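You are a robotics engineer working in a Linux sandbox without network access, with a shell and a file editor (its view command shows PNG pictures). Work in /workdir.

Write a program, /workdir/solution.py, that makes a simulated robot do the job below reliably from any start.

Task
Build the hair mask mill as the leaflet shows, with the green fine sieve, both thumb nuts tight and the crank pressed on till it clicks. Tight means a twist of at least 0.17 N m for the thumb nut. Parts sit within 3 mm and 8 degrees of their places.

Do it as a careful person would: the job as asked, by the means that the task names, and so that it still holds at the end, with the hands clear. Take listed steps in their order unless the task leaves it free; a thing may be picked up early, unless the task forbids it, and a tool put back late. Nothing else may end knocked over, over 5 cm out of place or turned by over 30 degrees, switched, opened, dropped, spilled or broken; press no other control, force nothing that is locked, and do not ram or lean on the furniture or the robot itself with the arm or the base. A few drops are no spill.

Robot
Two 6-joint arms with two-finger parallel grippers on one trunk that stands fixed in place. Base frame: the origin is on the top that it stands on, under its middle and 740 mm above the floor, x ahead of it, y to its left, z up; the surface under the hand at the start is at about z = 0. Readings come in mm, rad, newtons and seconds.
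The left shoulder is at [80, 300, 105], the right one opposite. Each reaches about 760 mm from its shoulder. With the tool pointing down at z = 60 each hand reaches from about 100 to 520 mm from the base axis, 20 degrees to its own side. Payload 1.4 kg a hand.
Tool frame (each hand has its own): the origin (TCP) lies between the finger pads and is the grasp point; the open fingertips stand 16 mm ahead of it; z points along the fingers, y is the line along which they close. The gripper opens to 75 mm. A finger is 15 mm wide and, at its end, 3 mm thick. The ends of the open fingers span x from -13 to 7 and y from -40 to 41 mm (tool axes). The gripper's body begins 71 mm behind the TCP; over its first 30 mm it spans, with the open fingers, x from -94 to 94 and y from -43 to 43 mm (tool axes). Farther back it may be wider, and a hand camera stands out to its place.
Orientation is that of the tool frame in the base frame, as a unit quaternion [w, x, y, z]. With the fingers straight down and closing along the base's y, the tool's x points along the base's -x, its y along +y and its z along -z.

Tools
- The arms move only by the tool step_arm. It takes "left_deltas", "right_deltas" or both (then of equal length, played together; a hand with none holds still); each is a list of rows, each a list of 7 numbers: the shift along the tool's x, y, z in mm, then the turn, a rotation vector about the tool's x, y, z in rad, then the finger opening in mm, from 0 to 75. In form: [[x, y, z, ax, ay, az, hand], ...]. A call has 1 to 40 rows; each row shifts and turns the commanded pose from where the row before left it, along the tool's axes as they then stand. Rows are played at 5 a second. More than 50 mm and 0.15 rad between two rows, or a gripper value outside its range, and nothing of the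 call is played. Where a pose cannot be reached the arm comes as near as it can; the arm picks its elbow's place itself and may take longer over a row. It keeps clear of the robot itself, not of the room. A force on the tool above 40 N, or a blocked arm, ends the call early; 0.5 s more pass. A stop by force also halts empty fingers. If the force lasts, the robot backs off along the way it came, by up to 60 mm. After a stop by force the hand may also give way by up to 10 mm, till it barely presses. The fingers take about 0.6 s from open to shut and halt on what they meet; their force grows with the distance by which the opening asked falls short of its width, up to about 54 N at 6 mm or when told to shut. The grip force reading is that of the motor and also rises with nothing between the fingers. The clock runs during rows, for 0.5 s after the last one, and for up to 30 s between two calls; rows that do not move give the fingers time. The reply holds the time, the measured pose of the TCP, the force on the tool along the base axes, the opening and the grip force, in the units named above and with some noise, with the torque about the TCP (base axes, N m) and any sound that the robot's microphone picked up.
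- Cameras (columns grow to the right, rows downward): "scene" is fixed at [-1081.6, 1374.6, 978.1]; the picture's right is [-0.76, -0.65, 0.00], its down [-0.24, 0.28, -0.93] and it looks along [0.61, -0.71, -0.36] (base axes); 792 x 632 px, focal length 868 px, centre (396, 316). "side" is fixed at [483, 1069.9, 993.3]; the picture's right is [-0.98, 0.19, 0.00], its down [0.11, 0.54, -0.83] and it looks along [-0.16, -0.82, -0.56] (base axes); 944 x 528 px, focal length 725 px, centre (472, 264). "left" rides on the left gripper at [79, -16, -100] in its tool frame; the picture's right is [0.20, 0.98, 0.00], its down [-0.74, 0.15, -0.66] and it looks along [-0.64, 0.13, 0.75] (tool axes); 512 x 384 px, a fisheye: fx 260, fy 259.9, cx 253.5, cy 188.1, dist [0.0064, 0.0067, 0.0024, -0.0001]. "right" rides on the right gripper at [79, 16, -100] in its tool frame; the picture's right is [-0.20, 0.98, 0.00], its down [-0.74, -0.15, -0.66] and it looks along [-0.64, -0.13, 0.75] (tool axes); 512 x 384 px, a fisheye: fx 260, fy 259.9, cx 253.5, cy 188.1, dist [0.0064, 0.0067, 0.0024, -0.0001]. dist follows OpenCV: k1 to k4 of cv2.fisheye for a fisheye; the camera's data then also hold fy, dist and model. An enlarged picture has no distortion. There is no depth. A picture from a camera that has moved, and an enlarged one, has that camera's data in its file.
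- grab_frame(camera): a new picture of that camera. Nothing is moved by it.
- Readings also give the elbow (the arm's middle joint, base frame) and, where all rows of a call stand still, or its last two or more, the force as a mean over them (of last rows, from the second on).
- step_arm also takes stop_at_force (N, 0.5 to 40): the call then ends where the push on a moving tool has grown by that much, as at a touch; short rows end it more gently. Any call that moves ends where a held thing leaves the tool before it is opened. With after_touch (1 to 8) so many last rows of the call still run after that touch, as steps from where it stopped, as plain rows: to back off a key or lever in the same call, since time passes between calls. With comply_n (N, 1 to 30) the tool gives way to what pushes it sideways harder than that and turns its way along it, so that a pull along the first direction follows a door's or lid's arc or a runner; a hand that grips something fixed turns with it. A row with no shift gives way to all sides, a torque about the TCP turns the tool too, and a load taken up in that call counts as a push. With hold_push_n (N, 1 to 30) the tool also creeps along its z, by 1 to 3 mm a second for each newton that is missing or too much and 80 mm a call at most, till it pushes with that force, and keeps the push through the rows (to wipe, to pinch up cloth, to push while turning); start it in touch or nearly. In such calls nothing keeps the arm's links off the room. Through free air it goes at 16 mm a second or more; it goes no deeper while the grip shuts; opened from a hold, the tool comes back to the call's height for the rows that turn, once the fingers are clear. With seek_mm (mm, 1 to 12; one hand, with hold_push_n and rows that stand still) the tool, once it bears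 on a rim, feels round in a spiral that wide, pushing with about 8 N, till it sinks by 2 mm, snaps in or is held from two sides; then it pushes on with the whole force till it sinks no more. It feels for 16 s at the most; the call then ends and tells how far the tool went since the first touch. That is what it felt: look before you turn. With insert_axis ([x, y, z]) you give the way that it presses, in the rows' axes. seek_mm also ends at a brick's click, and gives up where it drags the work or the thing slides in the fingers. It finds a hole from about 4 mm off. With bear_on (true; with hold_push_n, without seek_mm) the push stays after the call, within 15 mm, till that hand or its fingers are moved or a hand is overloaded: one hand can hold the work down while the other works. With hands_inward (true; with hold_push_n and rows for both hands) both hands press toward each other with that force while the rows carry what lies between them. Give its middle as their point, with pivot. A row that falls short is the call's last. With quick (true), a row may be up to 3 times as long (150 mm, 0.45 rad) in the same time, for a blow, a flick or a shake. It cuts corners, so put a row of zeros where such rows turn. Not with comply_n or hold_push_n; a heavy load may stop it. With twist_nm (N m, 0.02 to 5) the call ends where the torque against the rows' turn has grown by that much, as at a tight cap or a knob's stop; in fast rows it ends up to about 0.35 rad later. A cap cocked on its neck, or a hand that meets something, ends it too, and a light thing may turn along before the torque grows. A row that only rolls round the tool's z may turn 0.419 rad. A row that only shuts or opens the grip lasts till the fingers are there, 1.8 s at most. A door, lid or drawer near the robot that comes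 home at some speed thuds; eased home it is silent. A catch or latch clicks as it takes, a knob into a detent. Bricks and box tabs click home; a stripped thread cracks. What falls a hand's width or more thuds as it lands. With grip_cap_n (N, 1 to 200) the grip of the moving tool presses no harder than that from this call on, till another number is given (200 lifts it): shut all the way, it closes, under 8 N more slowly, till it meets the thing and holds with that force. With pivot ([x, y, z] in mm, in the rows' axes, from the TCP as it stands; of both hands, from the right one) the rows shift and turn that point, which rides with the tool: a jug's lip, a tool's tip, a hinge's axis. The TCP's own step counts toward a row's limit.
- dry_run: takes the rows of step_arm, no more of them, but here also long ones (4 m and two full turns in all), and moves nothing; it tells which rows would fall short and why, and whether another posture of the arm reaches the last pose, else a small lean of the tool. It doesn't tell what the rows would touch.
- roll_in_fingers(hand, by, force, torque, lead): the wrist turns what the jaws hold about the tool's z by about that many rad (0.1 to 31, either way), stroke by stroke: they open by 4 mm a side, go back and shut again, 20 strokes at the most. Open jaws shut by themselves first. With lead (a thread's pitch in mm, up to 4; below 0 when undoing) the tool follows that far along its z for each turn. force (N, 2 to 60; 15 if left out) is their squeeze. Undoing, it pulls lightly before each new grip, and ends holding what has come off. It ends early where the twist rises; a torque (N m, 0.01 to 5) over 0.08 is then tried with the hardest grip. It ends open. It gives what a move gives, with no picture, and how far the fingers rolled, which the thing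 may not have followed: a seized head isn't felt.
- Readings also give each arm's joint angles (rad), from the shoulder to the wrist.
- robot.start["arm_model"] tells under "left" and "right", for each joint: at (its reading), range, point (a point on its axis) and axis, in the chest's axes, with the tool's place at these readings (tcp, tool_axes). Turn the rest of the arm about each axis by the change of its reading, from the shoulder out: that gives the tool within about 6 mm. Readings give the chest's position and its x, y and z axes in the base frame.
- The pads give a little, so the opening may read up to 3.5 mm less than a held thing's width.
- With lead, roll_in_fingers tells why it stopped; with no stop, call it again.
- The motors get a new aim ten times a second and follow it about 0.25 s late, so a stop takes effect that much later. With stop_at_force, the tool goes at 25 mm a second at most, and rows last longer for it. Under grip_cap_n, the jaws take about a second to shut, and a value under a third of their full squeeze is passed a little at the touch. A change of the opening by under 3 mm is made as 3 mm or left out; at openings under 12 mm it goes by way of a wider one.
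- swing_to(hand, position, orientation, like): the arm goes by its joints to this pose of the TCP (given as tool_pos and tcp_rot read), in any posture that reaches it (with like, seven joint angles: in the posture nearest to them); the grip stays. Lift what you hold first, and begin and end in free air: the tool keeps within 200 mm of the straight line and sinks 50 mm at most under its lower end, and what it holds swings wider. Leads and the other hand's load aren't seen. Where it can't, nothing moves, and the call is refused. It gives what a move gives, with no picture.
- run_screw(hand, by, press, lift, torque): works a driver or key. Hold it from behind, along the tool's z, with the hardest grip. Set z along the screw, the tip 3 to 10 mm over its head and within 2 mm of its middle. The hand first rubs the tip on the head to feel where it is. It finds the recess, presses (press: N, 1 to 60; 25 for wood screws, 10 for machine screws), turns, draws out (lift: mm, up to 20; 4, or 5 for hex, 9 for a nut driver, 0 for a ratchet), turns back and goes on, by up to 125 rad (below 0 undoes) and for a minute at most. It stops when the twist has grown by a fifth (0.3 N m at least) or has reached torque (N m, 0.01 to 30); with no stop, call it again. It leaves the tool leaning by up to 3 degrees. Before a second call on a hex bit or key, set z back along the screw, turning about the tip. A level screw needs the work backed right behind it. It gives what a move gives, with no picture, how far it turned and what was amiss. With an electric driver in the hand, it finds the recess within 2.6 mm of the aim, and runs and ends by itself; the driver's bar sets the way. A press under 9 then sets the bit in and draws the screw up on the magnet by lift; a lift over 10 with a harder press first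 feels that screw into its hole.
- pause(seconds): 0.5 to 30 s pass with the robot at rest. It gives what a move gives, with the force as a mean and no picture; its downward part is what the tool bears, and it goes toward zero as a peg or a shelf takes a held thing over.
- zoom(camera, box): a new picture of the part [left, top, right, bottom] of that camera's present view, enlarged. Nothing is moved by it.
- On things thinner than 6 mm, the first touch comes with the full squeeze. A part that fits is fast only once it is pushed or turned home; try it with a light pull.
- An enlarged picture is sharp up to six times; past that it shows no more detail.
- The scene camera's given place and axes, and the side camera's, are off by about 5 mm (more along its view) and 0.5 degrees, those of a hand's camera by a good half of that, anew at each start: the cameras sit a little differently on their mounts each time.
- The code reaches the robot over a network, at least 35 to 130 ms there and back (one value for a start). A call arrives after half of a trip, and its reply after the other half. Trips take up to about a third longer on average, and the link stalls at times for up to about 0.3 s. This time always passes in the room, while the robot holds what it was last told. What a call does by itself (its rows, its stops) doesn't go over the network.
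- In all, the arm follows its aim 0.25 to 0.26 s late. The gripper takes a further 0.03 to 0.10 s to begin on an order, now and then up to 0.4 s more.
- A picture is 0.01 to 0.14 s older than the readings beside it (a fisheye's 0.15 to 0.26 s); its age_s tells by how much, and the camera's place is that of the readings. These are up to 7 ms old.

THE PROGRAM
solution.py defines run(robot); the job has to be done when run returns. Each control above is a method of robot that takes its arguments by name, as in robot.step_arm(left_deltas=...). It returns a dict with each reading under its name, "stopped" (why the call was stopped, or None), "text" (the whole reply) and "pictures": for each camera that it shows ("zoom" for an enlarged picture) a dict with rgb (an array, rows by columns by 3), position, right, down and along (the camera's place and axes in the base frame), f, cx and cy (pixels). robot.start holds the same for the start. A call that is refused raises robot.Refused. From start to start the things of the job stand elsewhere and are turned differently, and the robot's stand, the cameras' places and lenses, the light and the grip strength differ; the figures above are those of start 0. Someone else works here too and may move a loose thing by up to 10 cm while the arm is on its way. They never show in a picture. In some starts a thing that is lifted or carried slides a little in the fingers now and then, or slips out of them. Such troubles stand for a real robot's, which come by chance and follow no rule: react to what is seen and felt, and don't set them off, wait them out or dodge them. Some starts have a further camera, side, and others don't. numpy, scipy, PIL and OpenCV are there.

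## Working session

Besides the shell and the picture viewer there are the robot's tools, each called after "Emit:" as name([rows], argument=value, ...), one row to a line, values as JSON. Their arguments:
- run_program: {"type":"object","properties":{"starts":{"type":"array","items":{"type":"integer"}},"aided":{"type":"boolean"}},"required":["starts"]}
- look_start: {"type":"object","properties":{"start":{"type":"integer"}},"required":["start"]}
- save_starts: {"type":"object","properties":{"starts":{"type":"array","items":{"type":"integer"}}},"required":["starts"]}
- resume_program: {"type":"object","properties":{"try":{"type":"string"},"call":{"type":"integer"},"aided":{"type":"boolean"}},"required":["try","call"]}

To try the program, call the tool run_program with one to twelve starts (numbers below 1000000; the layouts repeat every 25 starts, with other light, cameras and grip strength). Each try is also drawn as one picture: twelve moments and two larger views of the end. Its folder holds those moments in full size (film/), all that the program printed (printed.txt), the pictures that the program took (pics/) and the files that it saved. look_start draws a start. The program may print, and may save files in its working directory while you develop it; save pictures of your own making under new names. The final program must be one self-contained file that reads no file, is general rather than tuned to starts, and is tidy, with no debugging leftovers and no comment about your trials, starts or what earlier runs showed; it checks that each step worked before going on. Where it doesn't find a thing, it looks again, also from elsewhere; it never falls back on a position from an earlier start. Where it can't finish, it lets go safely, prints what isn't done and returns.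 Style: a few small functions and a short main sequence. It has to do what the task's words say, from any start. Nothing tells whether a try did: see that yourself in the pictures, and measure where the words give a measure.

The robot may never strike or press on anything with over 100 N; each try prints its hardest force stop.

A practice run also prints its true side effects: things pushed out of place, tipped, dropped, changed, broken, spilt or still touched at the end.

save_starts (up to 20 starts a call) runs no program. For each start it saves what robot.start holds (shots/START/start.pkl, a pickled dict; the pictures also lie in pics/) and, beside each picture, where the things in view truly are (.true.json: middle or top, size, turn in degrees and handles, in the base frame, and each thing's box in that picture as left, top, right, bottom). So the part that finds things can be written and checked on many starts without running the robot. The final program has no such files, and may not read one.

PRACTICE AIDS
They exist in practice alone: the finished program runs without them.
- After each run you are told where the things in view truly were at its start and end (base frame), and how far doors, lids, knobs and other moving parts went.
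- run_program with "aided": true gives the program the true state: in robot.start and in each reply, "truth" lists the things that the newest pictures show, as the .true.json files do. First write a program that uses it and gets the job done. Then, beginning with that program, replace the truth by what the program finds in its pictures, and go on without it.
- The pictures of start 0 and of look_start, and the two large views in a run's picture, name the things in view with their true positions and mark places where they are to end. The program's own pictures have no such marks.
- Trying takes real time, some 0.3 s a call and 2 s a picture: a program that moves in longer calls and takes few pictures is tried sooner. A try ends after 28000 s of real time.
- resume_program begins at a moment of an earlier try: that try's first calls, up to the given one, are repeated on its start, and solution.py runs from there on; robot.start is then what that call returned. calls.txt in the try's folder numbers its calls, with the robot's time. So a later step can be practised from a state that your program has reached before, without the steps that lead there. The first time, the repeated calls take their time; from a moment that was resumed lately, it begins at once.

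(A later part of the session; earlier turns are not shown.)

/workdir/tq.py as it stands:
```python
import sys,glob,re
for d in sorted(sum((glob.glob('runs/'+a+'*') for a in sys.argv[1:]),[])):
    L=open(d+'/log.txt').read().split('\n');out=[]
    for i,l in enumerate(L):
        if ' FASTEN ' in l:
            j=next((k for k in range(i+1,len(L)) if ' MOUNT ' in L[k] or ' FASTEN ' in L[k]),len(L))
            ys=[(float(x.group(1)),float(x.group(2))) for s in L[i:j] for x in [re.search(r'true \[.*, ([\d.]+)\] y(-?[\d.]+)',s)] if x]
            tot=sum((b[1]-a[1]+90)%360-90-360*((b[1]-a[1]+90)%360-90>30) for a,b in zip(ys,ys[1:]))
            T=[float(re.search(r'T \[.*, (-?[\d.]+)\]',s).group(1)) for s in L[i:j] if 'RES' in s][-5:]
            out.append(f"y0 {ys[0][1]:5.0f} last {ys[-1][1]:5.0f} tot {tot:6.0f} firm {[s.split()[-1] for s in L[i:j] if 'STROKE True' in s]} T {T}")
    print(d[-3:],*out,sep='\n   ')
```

Emit:
run_program(starts=[601,614,615,617,603,605,609,612,616,621], aided=true)

```text
start 601: the program ran to its end; ended at 2590 s after 1174 calls; force stops 0; side effects: none; picture: runs/051_start601/film.png
truly, at the start (base frame, mm): catch cup middle [136.0, -164.0, 29.0], turned -172.0 degrees; mill hopper middle [411.0, -319.0, 23.0], turned 153.0 degrees; fine sieve middle [380.0, -202.0, 13.0], turned 85.0 degrees; mill paddle middle [147.0, -426.0, 36.0], turned 162.0 degrees; bridge bar middle [205.0, 150.0, 5.0], turned -160.0 degrees; spacer ring middle [227.0, -294.0, 5.0], turned -87.0 degrees; thumb nut middle [344.0, 241.0, 7.0], turned 167.0 degrees; thumb nut middle [219.0, 41.0, 7.0], turned 9.0 degrees; crank middle [414.0, 173.0, 10.0], turned -119.0 degrees; thumb screw middle [396.0, 298.0, 16.0], turned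 -90.0 degrees; yellow comb row middle [411.0, 361.0, 21.0], turned -90.0 degrees; red comb row middle [411.0, 397.0, 21.0], turned -90.0 degrees; blue comb row middle [411.0, 433.0, 21.0], turned -90.0 degrees; brush back middle [291.0, 412.0, 16.0], turned -90.0 degrees; green comb row middle [411.0, 469.0, 21.0], turned -90.0 degrees; coarse sieve middle [266.0, -152.0, 13.0], turned -90.0 degrees
truly, at the end (base frame, mm): catch cup middle [331.0, -1.0, 43.0], turned -155.0 degrees; mill hopper middle [332.0, -1.0, 97.0], turned -90.0 degrees; fine sieve middle [333.0, 0.0, 90.0], turned 118.0 degrees; mill paddle middle [233.0, -490.0, 9.0], turned -102.0 degrees; bridge bar middle [205.0, 150.0, 5.0], turned -160.0 degrees; spacer ring middle [227.0, -294.0, 5.0], turned -87.0 degrees; thumb nut middle [344.0, 241.0, 7.0], turned 167.0 degrees; thumb nut middle [219.0, 41.0, 7.0], turned 9.0 degrees; crank middle [414.0, 173.0, 10.0], turned -119.0 degrees; brush back middle [291.0, 412.0, 16.0], turned -90.0 degrees; thumb screw middle [396.0, 298.0, 16.0], turned -90.0 degrees; yellow comb row middle [411.0, 361.0, 21.0], turned -90.0 degrees; red comb row middle [411.0, 397.0, 21.0], turned -90.0 degrees; coarse sieve middle [266.0, -152.0, 13.0], turned -90.0 degrees; blue comb row middle [411.0, 433.0, 21.0], turned -90.0 degrees; green comb row middle [411.0, 469.0, 21.0], turned -90.0 degrees
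 153  >> Trying again: the right arm was stopped: DROPPED.
 181  >> Trying again: the right arm was stopped: DROPPED.
1172 >> Stopped: the paddle could not be fitted.
1174 >> Not done: paddle, bridge bar, thumb nut, thumb nut, spacer ring, crank.
1174 calls 1174 pics 297 t 2590 wall 2194 cpu 372

start 614: the program ran to its end; ended at 2688 s after 1348 calls; force stops 0; side effects: brush red tipped; brush red was pushed out of place; brush red is still touched; picture: runs/051_start614/film.png
truly, at the start (base frame, mm): catch cup middle [216.0, -153.0, 29.0], turned 93.0 degrees; mill hopper middle [367.0, -453.0, 23.0], turned 11.0 degrees; fine sieve middle [456.0, -284.0, 13.0], turned 86.0 degrees; mill paddle middle [65.0, -418.0, 36.0], turned 119.0 degrees; bridge bar middle [145.0, 9.0, 5.0], turned -23.0 degrees; spacer ring middle [388.0, -551.0, 5.0], turned -28.0 degrees; thumb nut middle [529.0, -5.0, 7.0], turned 134.0 degrees; thumb nut middle [448.0, 30.0, 7.0], turned -102.0 degrees; crank middle [459.0, -69.0, 10.0], turned 109.0 degrees; green comb row middle [411.0, 269.0, 21.0], turned -90.0 degrees; blue comb row middle [411.0, 233.0, 21.0], turned -90.0 degrees; red comb row middle [411.0, 197.0, 21.0], turned -90.0 degrees; mill stand middle [331.0, -202.0, 70.0], turned -90.0 degrees; brush frame middle [423.0, 403.0, 4.0], turned 2.0 degrees; brush back middle [291.0, 212.0, 16.0], turned -90.0 degrees; yellow comb row middle [411.0, 161.0, 21.0], turned -90.0 degrees
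truly, at the end (base frame, mm): catch cup middle [330.0, -203.0, 43.0], turned 119.0 degrees; mill hopper middle [331.0, -203.0, 97.0], turned -90.0 degrees; fine sieve middle [332.0, -203.0, 90.0], turned 83.0 degrees; mill paddle middle [328.0, -203.0, 116.0], turned -90.0 degrees; bridge bar middle [331.0, -203.0, 125.0], turned 90.0 degrees; spacer ring middle [388.0, -551.0, 5.0], turned -28.0 degrees; thumb nut middle [529.0, -5.0, 7.0], turned 134.0 degrees; thumb nut middle [464.0, -37.0, 7.0], turned -53.0 degrees; crank middle [461.0, -131.0, 10.0], turned -16.0 degrees; red comb row middle [237.0, 308.0, 369.0], turned 103.0 degrees; coarse sieve middle [266.0, -352.0, 13.0], turned -90.0 degrees; brush back middle [291.0, 212.0, 16.0], turned -90.0 degrees; mill stand middle [331.0, -202.0, 70.0], turned -90.0 degrees; brush cushion middle [283.0, 403.0, 6.0], turned -5.0 degrees; green comb row middle [411.0, 269.0, 21.0], turned -90.0 degrees; blue comb row middle [411.0, 233.0, 21.0], turned -90.0 degrees
 144  >> Trying again: the right arm was stopped: DROPPED.
 246  >> Trying again: the right arm was stopped: DROPPED.
 321  >> Trying again: the right arm was stopped: DROPPED.
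 353  >> Trying again: the right arm was stopped: stopped in row 5 (right hand): the held thing left the tool; the commanded pose is now the measured one.
 455  >> Trying again: the right arm was stopped: DROPPED.
 482  >> Trying again: the thumb nut is not where it was.
 553  >> Trying again: the thumb nut is not where it was.
 650  >> Trying again: the thumb nut is not where it was.
 840  >> Trying again: the thumb nut is no longer between the fingers.
 851  >> Trying again: the thumb nut is not where it was.
 951  >> Trying again: the thumb nut is not where it was.
1048  >> Trying again: the thumb nut is not where it was.
1146  >> Trying again: the thumb nut is not where it was.
1244  >> Trying again: the thumb nut is not where it was.
1342  >> Trying again: the thumb nut is not where it was.
1345 >> Stopped: the thumb nut could not be fitted.
1348 >> Not done: thumb nut, thumb nut, spacer ring, crank.
1348 calls 1348 pics 348 t 2688 wall 3085 cpu 663

start 615: the program ran to its end; ended at 2739 s after 1404 calls; force stops 0; side effects: none; picture: runs/051_start615/film.png
truly, at the start (base frame, mm): catch cup middle [435.0, 270.0, 29.0], turned -167.0 degrees; mill hopper middle [264.0, -242.0, 23.0], turned 1.0 degrees; fine sieve middle [129.0, -112.0, 13.0], turned 79.0 degrees; mill paddle middle [456.0, -244.0, 36.0], turned 146.0 degrees; bridge bar middle [200.0, 196.0, 5.0], turned 3.0 degrees; spacer ring middle [485.0, -107.0, 5.0], turned -95.0 degrees; thumb nut middle [230.0, -36.0, 7.0], turned 79.0 degrees; thumb nut middle [426.0, 137.0, 7.0], turned 154.0 degrees; crank middle [427.0, -10.0, 10.0], turned -51.0 degrees; thumb screw middle [396.0, 348.0, 16.0], turned -90.0 degrees; yellow comb row middle [411.0, 411.0,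 21.0], turned -90.0 degrees; red comb row middle [411.0, 447.0, 21.0], turned -90.0 degrees; blue comb row middle [411.0, 483.0, 21.0], turned -90.0 degrees; brush back middle [291.0, 462.0, 16.0], turned -90.0 degrees; green comb row middle [411.0, 519.0, 21.0], turned -90.0 degrees; coarse sieve middle [266.0, -102.0, 13.0], turned -90.0 degrees
truly, at the end (base frame, mm): catch cup middle [331.0, 49.0, 43.0], turned -166.0 degrees; mill hopper middle [331.0, 49.0, 97.0], turned 90.0 degrees; fine sieve middle [331.0, 50.0, 90.0], turned 104.0 degrees; mill paddle middle [328.0, 50.0, 116.0], turned -89.0 degrees; bridge bar middle [332.0, 49.0, 125.0], turned -90.0 degrees; spacer ring middle [485.0, -107.0, 5.0], turned -95.0 degrees; thumb nut middle [331.0, 108.0, 137.0], turned 92.0 degrees; thumb nut middle [472.0, -19.0, 11.0], turned -7.0 degrees; crank middle [426.0, -10.0, 10.0], turned -52.0 degrees; thumb screw middle [396.0, 348.0, 16.0], turned -90.0 degrees; brush back middle [291.0, 462.0, 16.0], turned -90.0 degrees; yellow comb row middle [411.0, 411.0, 21.0], turned -90.0 degrees; red comb row middle [411.0, 447.0, 21.0], turned -90.0 degrees; blue comb row middle [411.0, 483.0, 21.0], turned -90.0 degrees; coarse sieve middle [266.0, -102.0, 13.0], turned -90.0 degrees; mill stand middle [331.0, 48.0, 70.0], turned -90.0 degrees
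  51  >> Trying again: the cup is not where it was.
 171  >> Trying again: the left arm was stopped: DROPPED.
 246  >> Trying again: the right arm was stopped: DROPPED.
 333  >> Trying again: the left arm was stopped: DROPPED.
 360  >> Trying again: the left arm was stopped: DROPPED.
 577  >> Trying again: the left arm was stopped: DROPPED.
 681  >> Trying again: the thumb nut is not where it was.
 923  >> Trying again: the thumb nut is not where it was.
1016  >> Trying again: the thumb nut is not where it was.
1195  >> Trying again: the thumb nut is not where it was.
1293  >> Trying again: the thumb nut is no longer between the fingers.
1304  >> Trying again: the thumb nut is not where it was.
1398  >> Trying again: the thumb nut is not where it was.
1402 >> Stopped: the thumb nut could not be fitted.
1404 >> Not done: thumb nut, spacer ring, crank.
1404 calls 1404 pics 376 t 2738 wall 2837 cpu 573

start 617: the program ran to its end; ended at 2315 s after 1243 calls; force stops 0; side effects: none; picture: runs/051_start617/film.png
truly, at the start (base frame, mm): catch cup middle [180.0, -46.0, 29.0], turned 88.0 degrees; mill hopper middle [335.0, -387.0, 23.0], turned 154.0 degrees; fine sieve middle [428.0, -255.0, 13.0], turned 154.0 degrees; mill paddle middle [175.0, -422.0, 36.0], turned -89.0 degrees; bridge bar middle [405.0, 110.0, 5.0], turned -135.0 degrees; spacer ring middle [455.0, -529.0, 5.0], turned -68.0 degrees; thumb nut middle [189.0, 31.0, 7.0], turned 108.0 degrees; thumb nut middle [501.0, -170.0, 7.0], turned 2.0 degrees; crank middle [199.0, 105.0, 10.0], turned -135.0 degrees; red comb row middle [411.0, 297.0, 21.0], turned -90.0 degrees; yellow comb row middle [411.0, 261.0, 21.0], turned -90.0 degrees; blue comb row middle [411.0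, 333.0, 21.0], turned -90.0 degrees; green comb row middle [411.0, 369.0, 21.0], turned -90.0 degrees; thumb screw middle [396.0, 198.0, 16.0], turned -90.0 degrees; brush back middle [291.0, 312.0, 16.0], turned -90.0 degrees; coarse sieve middle [266.0, -252.0, 13.0], turned -90.0 degrees
truly, at the end (base frame, mm): catch cup middle [330.0, -103.0, 43.0], turned 102.0 degrees; mill hopper middle [332.0, -102.0, 97.0], turned -90.0 degrees; fine sieve middle [331.0, -103.0, 90.0], turned -178.0 degrees; mill paddle middle [334.0, -100.0, 116.0], turned 150.0 degrees; bridge bar middle [442.0, 67.0, 12.0], turned -153.0 degrees; spacer ring middle [455.0, -529.0, 5.0], turned -68.0 degrees; thumb nut middle [189.0, 31.0, 7.0], turned 108.0 degrees; thumb nut middle [501.0, -170.0, 7.0], turned 2.0 degrees; crank middle [199.0, 105.0, 10.0], turned -135.0 degrees; coarse sieve middle [266.0, -252.0, 13.0], turned -90.0 degrees; brush back middle [291.0, 312.0, 16.0], turned -90.0 degrees; mill stand middle [331.0, -102.0, 70.0], turned -90.0 degrees; thumb screw middle [396.0, 198.0, 16.0], turned -90.0 degrees; red comb row middle [411.0, 297.0, 21.0], turned -90.0 degrees; yellow comb row middle [411.0, 261.0, 21.0], turned -90.0 degrees; blue comb row middle [411.0, 333.0, 21.0], turned -90.0 degrees
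 133  >> Trying again: the right arm was stopped: DROPPED.
 203  >> Trying again: the right arm was stopped: DROPPED.
 328  >> Trying again: the right arm was stopped: DROPPED.
 365  >> Trying again: the right arm was stopped: stopped in row 6 (right hand): the held thing left the tool; the commanded pose is now the measured one.
 414  >> Trying again: the right arm was stopped: stopped in row 7 (right hand): the held thing left the tool; the commanded pose is now the measured one.
 562  >> Trying again: the bridge bar is not where it was.
 756  >> Trying again: the bridge bar is not where it was.
 952  >> Trying again: the bridge bar is not where it was.
1236  >> Trying again: the bridge bar is not where it was.
1239 >> Stopped: the bridge bar could not be fitted.
1243 >> Not done: bridge bar, thumb nut, thumb nut, spacer ring, crank.
1243 calls 1243 pics 313 t 2315 wall 1999 cpu 248

start 603: the program ran to its end; ended at 3458 s after 1816 calls; force stops 0; side effects: none; picture: runs/051_start603/film.png
truly, at the start (base frame, mm): catch cup middle [125.0, -530.0, 29.0], turned 61.0 degrees; mill hopper middle [376.0, -555.0, 23.0], turned 88.0 degrees; fine sieve middle [120.0, -634.0, 13.0], turned -141.0 degrees; mill paddle middle [205.0, -341.0, 36.0], turned -87.0 degrees; bridge bar middle [471.0, -493.0, 5.0], turned 103.0 degrees; spacer ring middle [272.0, -549.0, 5.0], turned 75.0 degrees; thumb nut middle [326.0, -120.0, 7.0], turned -152.0 degrees; thumb nut middle [191.0, -248.0, 7.0], turned -158.0 degrees; crank middle [431.0, -156.0, 10.0], turned -138.0 degrees; brush frame middle [423.0, 303.0, 4.0], turned 2.0 degrees; mill stand middle [331.0, -302.0, 70.0], turned -90.0 degrees; brush cushion middle [283.0, 303.0, 6.0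], turned -5.0 degrees; green comb row middle [411.0, 169.0, 21.0], turned -90.0 degrees; blue comb row middle [411.0, 133.0, 21.0], turned -90.0 degrees; red comb row middle [411.0, 97.0, 21.0], turned -90.0 degrees; brush back middle [291.0, 112.0, 16.0], turned -90.0 degrees
truly, at the end (base frame, mm): catch cup middle [329.0, -302.0, 43.0], turned -161.0 degrees; mill hopper middle [330.0, -302.0, 97.0], turned -90.0 degrees; fine sieve middle [331.0, -301.0, 90.0], turned -70.0 degrees; mill paddle middle [327.0, -301.0, 116.0], turned -92.0 degrees; bridge bar middle [331.0, -302.0, 125.0], turned -91.0 degrees; spacer ring middle [330.0, -303.0, 134.0], turned -171.0 degrees; thumb nut middle [330.0, -362.0, 137.0], turned 132.0 degrees; thumb nut middle [331.0, -242.0, 137.0], turned -135.0 degrees; crank middle [329.0, -323.0, 158.0], turned -93.0 degrees; brush cushion middle [283.0, 303.0, 6.0], turned -5.0 degrees; mill stand middle [330.0, -302.0, 70.0], turned -91.0 degrees; brush back middle [291.0, 112.0, 16.0], turned -90.0 degrees; coarse sieve middle [266.0, -452.0, 13.0], turned -90.0 degrees; brush frame middle [423.0, 303.0, 4.0], turned 2.0 degrees; green comb row middle [411.0, 169.0, 21.0], turned -90.0 degrees; blue comb row middle [411.0, 133.0, 21.0], turned -90.0 degrees
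 138  >> Trying again: the right arm was stopped: DROPPED.
 311  >> Trying again: the right arm was stopped: DROPPED.
 729  >> Trying again: the spacer ring is not where it was.
 753  >> Trying again: the right arm was stopped: DROPPED.
 888  >> Trying again: the right arm was stopped: DROPPED.
1345  >> Trying again: the crank is not where it was.
1445  >> Trying again: the crank is not where it was.
1635  >> Trying again: the crank is not where it was.
1814 >> Stopped: the crank could not be fitted.
1816 >> Not done: crank.
1816 calls 1816 pics 483 t 3458 wall 3297 cpu 514

start 605: the program ran to its end; ended at 1559 s after 996 calls; force stops 0; side effects: none; picture: runs/051_start605/film.png
truly, at the start (base frame, mm): catch cup middle [347.0, -347.0, 29.0], turned -127.0 degrees; mill hopper middle [28.0, -126.0, 23.0], turned -171.0 degrees; fine sieve middle [280.0, -197.0, 13.0], turned -53.0 degrees; mill paddle middle [155.0, -262.0, 36.0], turned -177.0 degrees; bridge bar middle [432.0, 11.0, 5.0], turned -101.0 degrees; spacer ring middle [360.0, -277.0, 5.0], turned 167.0 degrees; thumb nut middle [276.0, 233.0, 7.0], turned 24.0 degrees; thumb nut middle [186.0, 184.0, 7.0], turned 130.0 degrees; crank middle [432.0, 287.0, 10.0], turned -54.0 degrees; thumb screw middle [346.0, 348.0, 16.0], turned -90.0 degrees; yellow comb row middle [361.0, 411.0, 21.0], turned -90.0 degrees; red comb row middle [361.0, 447.0, 21.0], turned -90.0 degrees; blue comb row middle [361.0, 483.0, 21.0], turned -90.0 degrees; green comb row middle [361.0, 519.0, 21.0], turned -90.0 degrees; brush back middle [241.0, 462.0, 16.0], turned -90.0 degrees; leaflet middle [583.0, -72.0, 133.0], turned -90.0 degrees
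truly, at the end (base frame, mm): catch cup middle [279.0, 48.0, 43.0], turned -63.0 degrees; mill hopper middle [280.0, 47.0, 97.0], turned -92.0 degrees; fine sieve middle [280.0, 48.0, 90.0], turned -22.0 degrees; mill paddle middle [276.0, 49.0, 116.0], turned -91.0 degrees; bridge bar middle [280.0, 48.0, 125.0], turned -92.0 degrees; spacer ring middle [280.0, 48.0, 134.0], turned 165.0 degrees; thumb nut middle [282.0, 108.0, 137.0], turned -68.0 degrees; thumb nut middle [278.0, -12.0, 137.0], turned 124.0 degrees; crank middle [279.0, 31.0, 159.0], turned -92.0 degrees; thumb screw middle [346.0, 348.0, 16.0], turned -90.0 degrees; brush back middle [241.0, 462.0, 16.0], turned -90.0 degrees; yellow comb row middle [361.0, 411.0, 21.0], turned -90.0 degrees; coarse sieve middle [216.0, -102.0, 13.0], turned -90.0 degrees; red comb row middle [361.0, 447.0, 21.0], turned -90.0 degrees; blue comb row middle [361.0, 483.0, 21.0], turned -90.0 degrees; mill stand middle [280.0, 48.0, 70.0], turned -92.0 degrees
 200  >> Trying again: the paddle is not where it was.
 334  >> Trying again: the left arm was stopped: DROPPED.
 839  >> Trying again: the left arm was stopped: DROPPED.
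 861  >> Trying again: the crank is not where it was.
 870  >> Trying again: the crank is not where it was.
 887  >> Trying again: something keeps the hand from the crank.
 996 >> The mill is built.
 996 calls 996 pics 300 t 1559 wall 1906 cpu 250

start 609: the program ran to its end; ended at 1685 s after 1063 calls; force stops 0; side effects: none; picture: runs/051_start609/film.png
truly, at the start (base frame, mm): catch cup middle [119.0, 0.0, 29.0], turned 74.0 degrees; mill hopper middle [251.0, -305.0, 23.0], turned -11.0 degrees; fine sieve middle [228.0, 107.0, 13.0], turned -73.0 degrees; mill paddle middle [409.0, -427.0, 36.0], turned 124.0 degrees; bridge bar middle [364.0, -27.0, 5.0], turned -101.0 degrees; spacer ring middle [312.0, -172.0, 5.0], turned -144.0 degrees; thumb nut middle [67.0, -142.0, 7.0], turned -130.0 degrees; thumb nut middle [193.0, 180.0, 7.0], turned -153.0 degrees; crank middle [304.0, 162.0, 10.0], turned 98.0 degrees; yellow comb row middle [311.0, 311.0, 21.0], turned -90.0 degrees; red comb row middle [311.0, 347.0, 21.0], turned -90.0 degrees; thumb screw middle [296.0, 248.0, 16.0], turned -90.0 degrees; blue comb row middle [311.0, 383.0, 21.0], turned -90.0 degrees; green comb row middle [311.0, 419.0, 21.0], turned -90.0 degrees; leaflet middle [534.0, 418.0, 133.0], turned -90.0 degrees; leaflet middle [505.0, -139.0, 133.0], turned -90.0 degrees
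truly, at the end (base frame, mm): catch cup middle [231.0, -51.0, 43.0], turned 62.0 degrees; mill hopper middle [232.0, -53.0, 97.0], turned 90.0 degrees; fine sieve middle [232.0, -52.0, 90.0], turned -67.0 degrees; mill paddle middle [229.0, -52.0, 116.0], turned -90.0 degrees; bridge bar middle [232.0, -53.0, 125.0], turned -91.0 degrees; spacer ring middle [232.0, -52.0, 134.0], turned -168.0 degrees; thumb nut middle [231.0, -112.0, 137.0], turned 142.0 degrees; thumb nut middle [231.0, 8.0, 137.0], turned 147.0 degrees; crank middle [232.0, -70.0, 159.0], turned -91.0 degrees; thumb screw middle [296.0, 248.0, 16.0], turned -90.0 degrees; yellow comb row middle [311.0, 311.0, 21.0], turned -90.0 degrees; brush back middle [191.0, 362.0, 16.0], turned -90.0 degrees; red comb row middle [311.0, 347.0, 21.0], turned -90.0 degrees; blue comb row middle [311.0, 383.0, 21.0], turned -90.0 degrees; green comb row middle [311.0, 419.0, 21.0], turned -90.0 degrees; coarse sieve middle [166.0, -202.0, 13.0], turned -90.0 degrees
 240  >> Trying again: the right arm was stopped: DROPPED.
 358  >> Trying again: the left arm was stopped: DROPPED.
 589  >> Trying again: the right arm was stopped: DROPPED.
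 613  >> Trying again: the thumb nut is not where it was.
 940  >> Trying again: the left arm was stopped: DROPPED.
1063 >> The mill is built.
1063 calls 1063 pics 314 t 1685 wall 2108 cpu 296

start 612: the program ran to its end; ended at 3011 s after 1590 calls; force stops 0; side effects: none; picture: runs/051_start612/film.png
truly, at the start (base frame, mm): catch cup middle [236.0, -353.0, 29.0], turned 83.0 degrees; mill hopper middle [344.0, -197.0, 23.0], turned -17.0 degrees; fine sieve middle [126.0, -75.0, 13.0], turned -5.0 degrees; mill paddle middle [105.0, -172.0, 36.0], turned -171.0 degrees; bridge bar middle [225.0, 230.0, 5.0], turned 143.0 degrees; spacer ring middle [303.0, -343.0, 5.0], turned -136.0 degrees; thumb nut middle [428.0, 56.0, 7.0], turned -124.0 degrees; thumb nut middle [121.0, 35.0, 7.0], turned -78.0 degrees; crank middle [358.0, 232.0, 10.0], turned 168.0 degrees; thumb screw middle [346.0, 348.0, 16.0], turned -90.0 degrees; yellow comb row middle [361.0, 411.0, 21.0], turned -90.0 degrees; red comb row middle [361.0, 447.0, 21.0], turned -90.0 degrees; blue comb row middle [361.0, 483.0, 21.0], turned -90.0 degrees; leaflet middle [566.0, -119.0, 133.0], turned -91.0 degrees; green comb row middle [361.0, 519.0, 21.0], turned -90.0 degrees; brush back middle [241.0, 462.0, 16.0], turned -90.0 degrees
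truly, at the end (base frame, mm): catch cup middle [281.0, 48.0, 43.0], turned 148.0 degrees; mill hopper middle [281.0, 49.0, 97.0], turned 90.0 degrees; fine sieve middle [282.0, 49.0, 90.0], turned -110.0 degrees; mill paddle middle [278.0, 49.0, 116.0], turned -91.0 degrees; bridge bar middle [281.0, 48.0, 125.0], turned 90.0 degrees; spacer ring middle [303.0, -343.0, 5.0], turned -136.0 degrees; thumb nut middle [281.0, 109.0, 137.0], turned 65.0 degrees; thumb nut middle [222.0, 102.0, 7.0], turned -93.0 degrees; crank middle [358.0, 232.0, 10.0], turned 168.0 degrees; thumb screw middle [346.0, 348.0, 16.0], turned -90.0 degrees; yellow comb row middle [361.0, 411.0, 21.0], turned -90.0 degrees; brush back middle [241.0, 462.0, 16.0], turned -90.0 degrees; red comb row middle [361.0, 447.0, 21.0], turned -90.0 degrees; blue comb row middle [361.0, 483.0, 21.0], turned -90.0 degrees; coarse sieve middle [216.0, -102.0, 13.0], turned -90.0 degrees; mill stand middle [281.0, 49.0, 70.0], turned -90.0 degrees
  51  >> Trying again: the cup is not where it was.
 184  >> Trying again: the left arm was stopped: DROPPED.
 204  >> Trying again: the fine sieve is not where it was.
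 213  >> Trying again: the fine sieve is not where it was.
 258  >> Trying again: the fine sieve is not where it was.
 351  >> Trying again: the fine sieve does not go on.
 591  >> Trying again: the left arm was stopped: DROPPED.
 804  >> Trying again: the right arm was stopped: DROPPED.
 929  >> Trying again: the thumb nut is not where it was.
1028  >> Trying again: the thumb nut is not where it was.
1132  >> Trying again: the thumb nut is not where it was.
1382  >> Trying again: the thumb nut is not where it was.
1481  >> Trying again: the thumb nut is not where it was.
1584  >> Trying again: the thumb nut is no longer between the fingers.
1588 >> Stopped: the thumb nut could not be fitted.
1590 >> Not done: thumb nut, spacer ring, crank.
1590 calls 1590 pics 432 t 3011 wall 3132 cpu 667

start 616: the program ran to its end; ended at 1956 s after 1036 calls; force stops 1, the hardest at 40 N; side effects: none; picture: runs/051_start616/film.png
truly, at the start (base frame, mm): catch cup middle [441.0, 61.0, 29.0], turned -57.0 degrees; mill hopper middle [310.0, -305.0, 23.0], turned -3.0 degrees; fine sieve middle [355.0, -195.0, 13.0], turned -92.0 degrees; mill paddle middle [495.0, -441.0, 36.0], turned -118.0 degrees; bridge bar middle [171.0, 28.0, 5.0], turned -68.0 degrees; spacer ring middle [192.0, -238.0, 5.0], turned -31.0 degrees; thumb nut middle [496.0, -27.0, 7.0], turned 130.0 degrees; thumb nut middle [448.0, -33.0, 7.0], turned 157.0 degrees; crank middle [206.0, 162.0, 10.0], turned -70.0 degrees; yellow comb row middle [411.0, 311.0, 21.0], turned -90.0 degrees; thumb screw middle [396.0, 248.0, 16.0], turned -90.0 degrees; red comb row middle [411.0, 347.0, 21.0], turned -90.0 degrees; blue comb row middle [411.0, 383.0, 21.0], turned -90.0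 degrees; green comb row middle [411.0, 419.0, 21.0], turned -90.0 degrees; brush back middle [291.0, 362.0, 16.0], turned -90.0 degrees; coarse sieve middle [266.0, -202.0, 13.0], turned -90.0 degrees
truly, at the end (base frame, mm): catch cup middle [331.0, -53.0, 43.0], turned -92.0 degrees; mill hopper middle [331.0, -51.0, 97.0], turned 90.0 degrees; fine sieve middle [330.0, -51.0, 90.0], turned -64.0 degrees; mill paddle middle [187.0, -1.0, 15.0], turned -30.0 degrees; bridge bar middle [182.0, 3.0, 13.0], turned 17.0 degrees; spacer ring middle [192.0, -238.0, 5.0], turned -31.0 degrees; thumb nut middle [496.0, -27.0, 7.0], turned 130.0 degrees; thumb nut middle [448.0, -33.0, 7.0], turned 157.0 degrees; crank middle [206.0, 162.0, 10.0], turned -70.0 degrees; brush back middle [291.0, 362.0, 16.0], turned -90.0 degrees; coarse sieve middle [266.0, -202.0, 13.0], turned -90.0 degrees; thumb screw middle [396.0, 248.0, 16.0], turned -90.0 degrees; yellow comb row middle [411.0, 311.0, 21.0], turned -90.0 degrees; red comb row middle [411.0, 347.0, 21.0], turned -90.0 degrees; blue comb row middle [411.0, 383.0, 21.0], turned -90.0 degrees; green comb row middle [411.0, 419.0, 21.0], turned -90.0 degrees
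 169  >> Trying again: the right arm was stopped: DROPPED.
 182  >> Trying again: the paddle is not where it was.
 251  >> Trying again: the right arm was stopped: DROPPED.
 260  >> Trying again: the right arm was stopped: stopped in row 6 (right hand): the force on the tool passed its limit at 40 N (the readings are from after the stop); the commanded pose is now the measured one.
 281  >> Trying again: the bridge bar is not where it was.
 466  >> Trying again: the bridge bar is not where it was.
 568  >> Trying again: the bridge bar is not where it was.
 937  >> Trying again: the bridge bar is not where it was.
1034 >> Stopped: the bridge bar could not be fitted.
1036 >> Not done: bridge bar, thumb nut, thumb nut, spacer ring, crank.
1036 calls 1036 pics 274 t 1956 wall 1729 cpu 245

start 621: the program ran to its end; ended at 3317 s after 1778 calls; force stops 0; side effects: none; picture: runs/051_start621/film.png
truly, at the start (base frame, mm): catch cup middle [173.0, -539.0, 29.0], turned 103.0 degrees; mill hopper middle [351.0, -458.0, 23.0], turned -9.0 degrees; fine sieve middle [403.0, -610.0, 13.0], turned -122.0 degrees; mill paddle middle [296.0, -623.0, 36.0], turned -9.0 degrees; bridge bar middle [425.0, -238.0, 5.0], turned 92.0 degrees; spacer ring middle [473.0, -494.0, 5.0], turned -126.0 degrees; thumb nut middle [275.0, -48.0, 7.0], turned 178.0 degrees; thumb nut middle [541.0, -118.0, 7.0], turned 37.0 degrees; crank middle [217.0, -139.0, 10.0], turned -105.0 degrees; green comb row middle [411.0, 269.0, 21.0], turned -90.0 degrees; blue comb row middle [411.0, 233.0, 21.0], turned -90.0 degrees; red comb row middle [411.0, 197.0, 21.0], turned -90.0 degrees; brush frame middle [423.0, 403.0, 4.0], turned 2.0 degrees; brush back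 middle [291.0, 212.0, 16.0], turned -90.0 degrees; yellow comb row middle [411.0, 161.0, 21.0], turned -90.0 degrees; brush cushion middle [283.0, 403.0, 6.0], turned -5.0 degrees
truly, at the end (base frame, mm): catch cup middle [330.0, -202.0, 43.0], turned -136.0 degrees; mill hopper middle [330.0, -202.0, 97.0], turned -90.0 degrees; fine sieve middle [330.0, -202.0, 90.0], turned -82.0 degrees; mill paddle middle [332.0, -205.0, 116.0], turned 44.0 degrees; bridge bar middle [331.0, -202.0, 125.0], turned -90.0 degrees; spacer ring middle [330.0, -202.0, 134.0], turned -140.0 degrees; thumb nut middle [331.0, -142.0, 137.0], turned -131.0 degrees; thumb nut middle [331.0, -262.0, 137.0], turned 73.0 degrees; crank middle [335.0, -223.0, 158.0], turned -79.0 degrees; coarse sieve middle [266.0, -352.0, 13.0], turned -90.0 degrees; brush back middle [291.0, 212.0, 16.0], turned -90.0 degrees; mill stand middle [331.0, -202.0, 70.0], turned -90.0 degrees; brush cushion middle [283.0, 403.0, 6.0], turned -5.0 degrees; green comb row middle [411.0, 269.0, 21.0], turned -90.0 degrees; blue comb row middle [411.0, 233.0, 21.0], turned -90.0 degrees; red comb row middle [411.0, 197.0, 21.0], turned -90.0 degrees
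 122  >> Trying again: the fine sieve is not where it was.
 151  >> Trying again: the right arm was stopped: DROPPED.
 269  >> Trying again: the right arm was stopped: DROPPED.
 814  >> Trying again: the right arm was stopped: DROPPED.
 911  >> Trying again: the crank is not where it was.
1012  >> Trying again: the crank is not where it was.
1105  >> Trying again: the crank is not where it was.
1205  >> Trying again: the crank is not where it was.
1302  >> Trying again: the crank is not where it was.
1579  >> Trying again: the crank is not where it was.
1674  >> Trying again: the crank is not where it was.
1772  >> Trying again: the crank is not where it was.
1776 >> Stopped: the crank could not be fitted.
1778 >> Not done: crank.
1778 calls 1778 pics 478 t 3317 wall 3126 cpu 480
```

```bash
cd /workdir; ./r tq.py 051 | cut -c1-200; grep -h "dropped_home" runs/051*/log.txt | grep -v "False" | head; for s in 614 615 612; do echo == $s; tac runs/051_start$s/log.txt | awk '{print} /DROP at/{exit}' | tac | grep -E "DROP at|find|plan |>>" | cut -c1-170 | head -24; done
```

```text
601
603
   y0   157 last   169 tot  -2148 firm ['False', 'True'] T [0.07, 0.15, 0.14, 0.32, 0.5]
   y0  -108 last   -96 tot  -2148 firm ['False', 'True'] T [0.12, 0.11, 0.1, 0.28, 0.48]
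605
   y0   148 last   171 tot  -2137 firm ['False', 'True'] T [0.11, 0.14, 0.19, 0.28, 0.45]
   y0   -43 last   -49 tot  -2166 firm ['False', 'True'] T [0.18, 0.25, 0.37, 0.17, 0.5]
609
   y0   172 last  -105 tot  -2077 firm ['False', 'True'] T [0.13, 0.16, 0.22, 0.32, 0.52]
   y0   165 last  -111 tot  -2076 firm ['False', 'True'] T [0.15, 0.15, 0.21, 0.3, 0.46]
612
   y0    87 last   100 tot  -2147 firm ['False', 'True'] T [0.14, 0.16, 0.22, 0.28, 0.46]
614
615
   y0   116 last   120 tot  -2156 firm ['False', 'True'] T [0.13, 0.17, 0.27, 0.29, 0.46]
616
617
621
   y0  -105 last   -95 tot  -2150 firm ['False', 'True'] T [0.16, 0.23, 0.23, 0.38, 0.54]
   y0    94 last    82 tot  -2172 firm ['False', 'True'] T [0.1, 0.15, 0.17, 0.33, 0.45]
 160   >> dropped_home True [0.67]
 151   >> dropped_home True [0.63]
 340   >> dropped_home True [0.91]
 176   >> dropped_home True [0.69]
 158   >> dropped_home True [0.69]
== 614
 454       DROP at row 6
 455  >> Trying again: the right arm was stopped: DROPPED.
 460   >> dropped_home False [0.62]
 467   find thumb nut False w0.08   1.7s
 476   find thumb nut True w0.29 [470. -40.  -0.] true [464.0, -37.0, 7.0] y-53.0 t0 2.7s
 476  plan thumb nut left z[-0.09 -0.24 -0.97] y[-0.94  0.34  0.  ] at [470. -40.  -0.] c6.7 -> left z[-0.18 -0.18 -0.97] y[-0.71  0.71  0.  ] at [350. -35.   0.] c0.3 1.
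 482   find thumb nut False w0.00   0.3s
 482  >> Trying again: the thumb nut is not where it was.
 507   find thumb nut False w0.08   2.5s
 522   find thumb nut False w0.08   5.0s
 547   find thumb nut True w0.15 [404.  99.  11.] true [464.0, -37.0, 7.0] y-53.0 t0 11.2s
 547  plan thumb nut right z[ 0.25  0.62 -0.74] y[-0.93  0.37 -0.  ] at [404.  99.  11.] c0.0 -> right z[ 0.22 -0.38 -0.9 ] y[-0.87 -0.5   0.  ] at [350. -35.   3.] c0.1 
 553   find thumb nut False w0.04   1.1s
 553  >> Trying again: the thumb nut is not where it was.
 589   find thumb nut False w0.07   4.6s
 617   find thumb nut False w0.10   10.7s
 644   find thumb nut False w0.10   15.6s
 644   find thumb nut True w0.10 [417. 152.  11.] true [529.0, -5.0, 7.0] y134.0 t0 15.9s
 644  plan thumb nut left z[-0.   -0.44 -0.9 ] y[ 1.   -0.01 -0.  ] at [417. 152.  11.] c0.2 -> left z[-0.47 -0.47 -0.74] y[-0.71  0.71  0.  ] at [350. -35.   3.] c1.6 2.
 650   find thumb nut False w0.05   0.6s
 650  >> Trying again: the thumb nut is not where it was.
 715   find thumb nut False w0.06   12.7s
 742   find thumb nut False w0.06   15.3s
 742   find thumb nut True w0.06 [472. -44.  11.] true [464.0, -37.0, 7.0] y-53.0 t0 16.1s
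== 615
 576       DROP at row 9
 577  >> Trying again: the left arm was stopped: DROPPED.
 582   >> dropped_home False [0.7]
 589   find thumb nut True w0.23 [469. -21.  11.] true [472.0, -19.0, 11.0] y-7.0 t90 1.7s
 589  plan thumb nut NONE 1.3s
 606   find thumb nut False w0.07   2.6s
 621   find thumb nut False w0.08   5.0s
 646   find thumb nut False w0.12   10.4s
 673   find thumb nut True w0.15 [385. 353.  11.] true [331.0, 108.0, 137.0] y92.0 t0 14.9s
 673  plan thumb nut left z[ 0.4   0.53 -0.74] y[-0.8  0.6 -0. ] at [385. 353.  11.] c0.1 -> left z[-0.38 -0.22 -0.9 ] y[-0.5   0.87  0.  ] at [350. 210.   3.] c0.0 1.0s
 681   find thumb nut False w0.01   1.2s
 681  >> Trying again: the thumb nut is not where it was.
 716   find thumb nut False w0.06   5.1s
 741   find thumb nut True w0.12 [465. -10.  11.] true [472.0, -19.0, 11.0] y-7.0 t90 9.5s
 741  plan thumb nut NONE 1.2s
 804   find thumb nut False w0.05   9.3s
 831   find thumb nut False w0.05   14.5s
 831   find thumb nut True w0.05 [409.  11.  11.] true [472.0, -19.0, 11.0] y-7.0 t90 15.6s
 831  plan thumb nut NONE 1.6s
 888   find thumb nut False w0.05   9.2s
 915   find thumb nut False w0.05   14.2s
 915   find thumb nut True w0.05 [590. 291.  -0.] true [472.0, -19.0, 11.0] y-7.0 t90 14.7s
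 915  plan thumb nut left z[ 0.56  0.32 -0.77] y[-0.5   0.86 -0.  ] at [590. 291.  -0.] c10.6 -> left z[ 0.62  0.18 -0.76] y[-0.27  0.96  0.  ] at [324. -10. 130.] c2.1 0
 923   find thumb nut False w0.00   0.6s
== 612
 803       DROP at row 5
 804  >> Trying again: the right arm was stopped: DROPPED.
 809   >> dropped_home False [0.69]
 816   find thumb nut True w0.59 [219. 109.  -9.] true [222.0, 102.0, 7.0] y-93.0 t0 2.1s
 816  plan thumb nut NONE 2.4s
 835   find thumb nut True w0.18 [218. 106.  -4.] true [222.0, 102.0, 7.0] y-93.0 t0 4.3s
 835  plan thumb nut NONE 2.6s
 868   find thumb nut False w0.10   6.5s
 894   find thumb nut False w0.10   12.8s
 921   find thumb nut False w0.11   17.4s
 921   find thumb nut True w0.11 [339. 352.  11.] true [222.0, 102.0, 7.0] y-93.0 t0 17.6s
 921  plan thumb nut left z[ 0.38  0.55 -0.74] y[-0.82  0.57 -0.  ] at [339. 352.  11.] c0.1 -> left z[-0.42 -0.11 -0.9 ] y[-0.26  0.97  0.  ] at [244. 210.   3.] c0.0 1.
 929   find thumb nut False w0.06   1.4s
 929  >> Trying again: the thumb nut is not where it was.
 995   find thumb nut False w0.08   11.5s
1022   find thumb nut False w0.11   17.2s
1022   find thumb nut True w0.11 [218. 103.  -0.] true [222.0, 102.0, 7.0] y-93.0 t0 18.8s
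1022  plan thumb nut left z[ 0.63 -0.14 -0.77] y[0.22 0.97 0.  ] at [218. 103.  -0.] c2.5 -> left z[ 0.33 -0.55 -0.77] y[0.86 0.51 0.  ] at [279.  -9. 130.] c2.2 2.3s
1028   find thumb nut True w0.14 [ 254. -179.    2.] true [222.0, 102.0, 7.0] y-93.0 t0 1.4s
1028  >> Trying again: the thumb nut is not where it was.
1032  plan thumb nut NONE 1.4s
1095   find thumb nut False w0.06   10.3s
1122   find thumb nut False w0.06   15.4s
1122   find thumb nut True w0.06 [219. 103.  -0.] true [222.0, 102.0, 7.0] y-93.0 t0 15.9s
```

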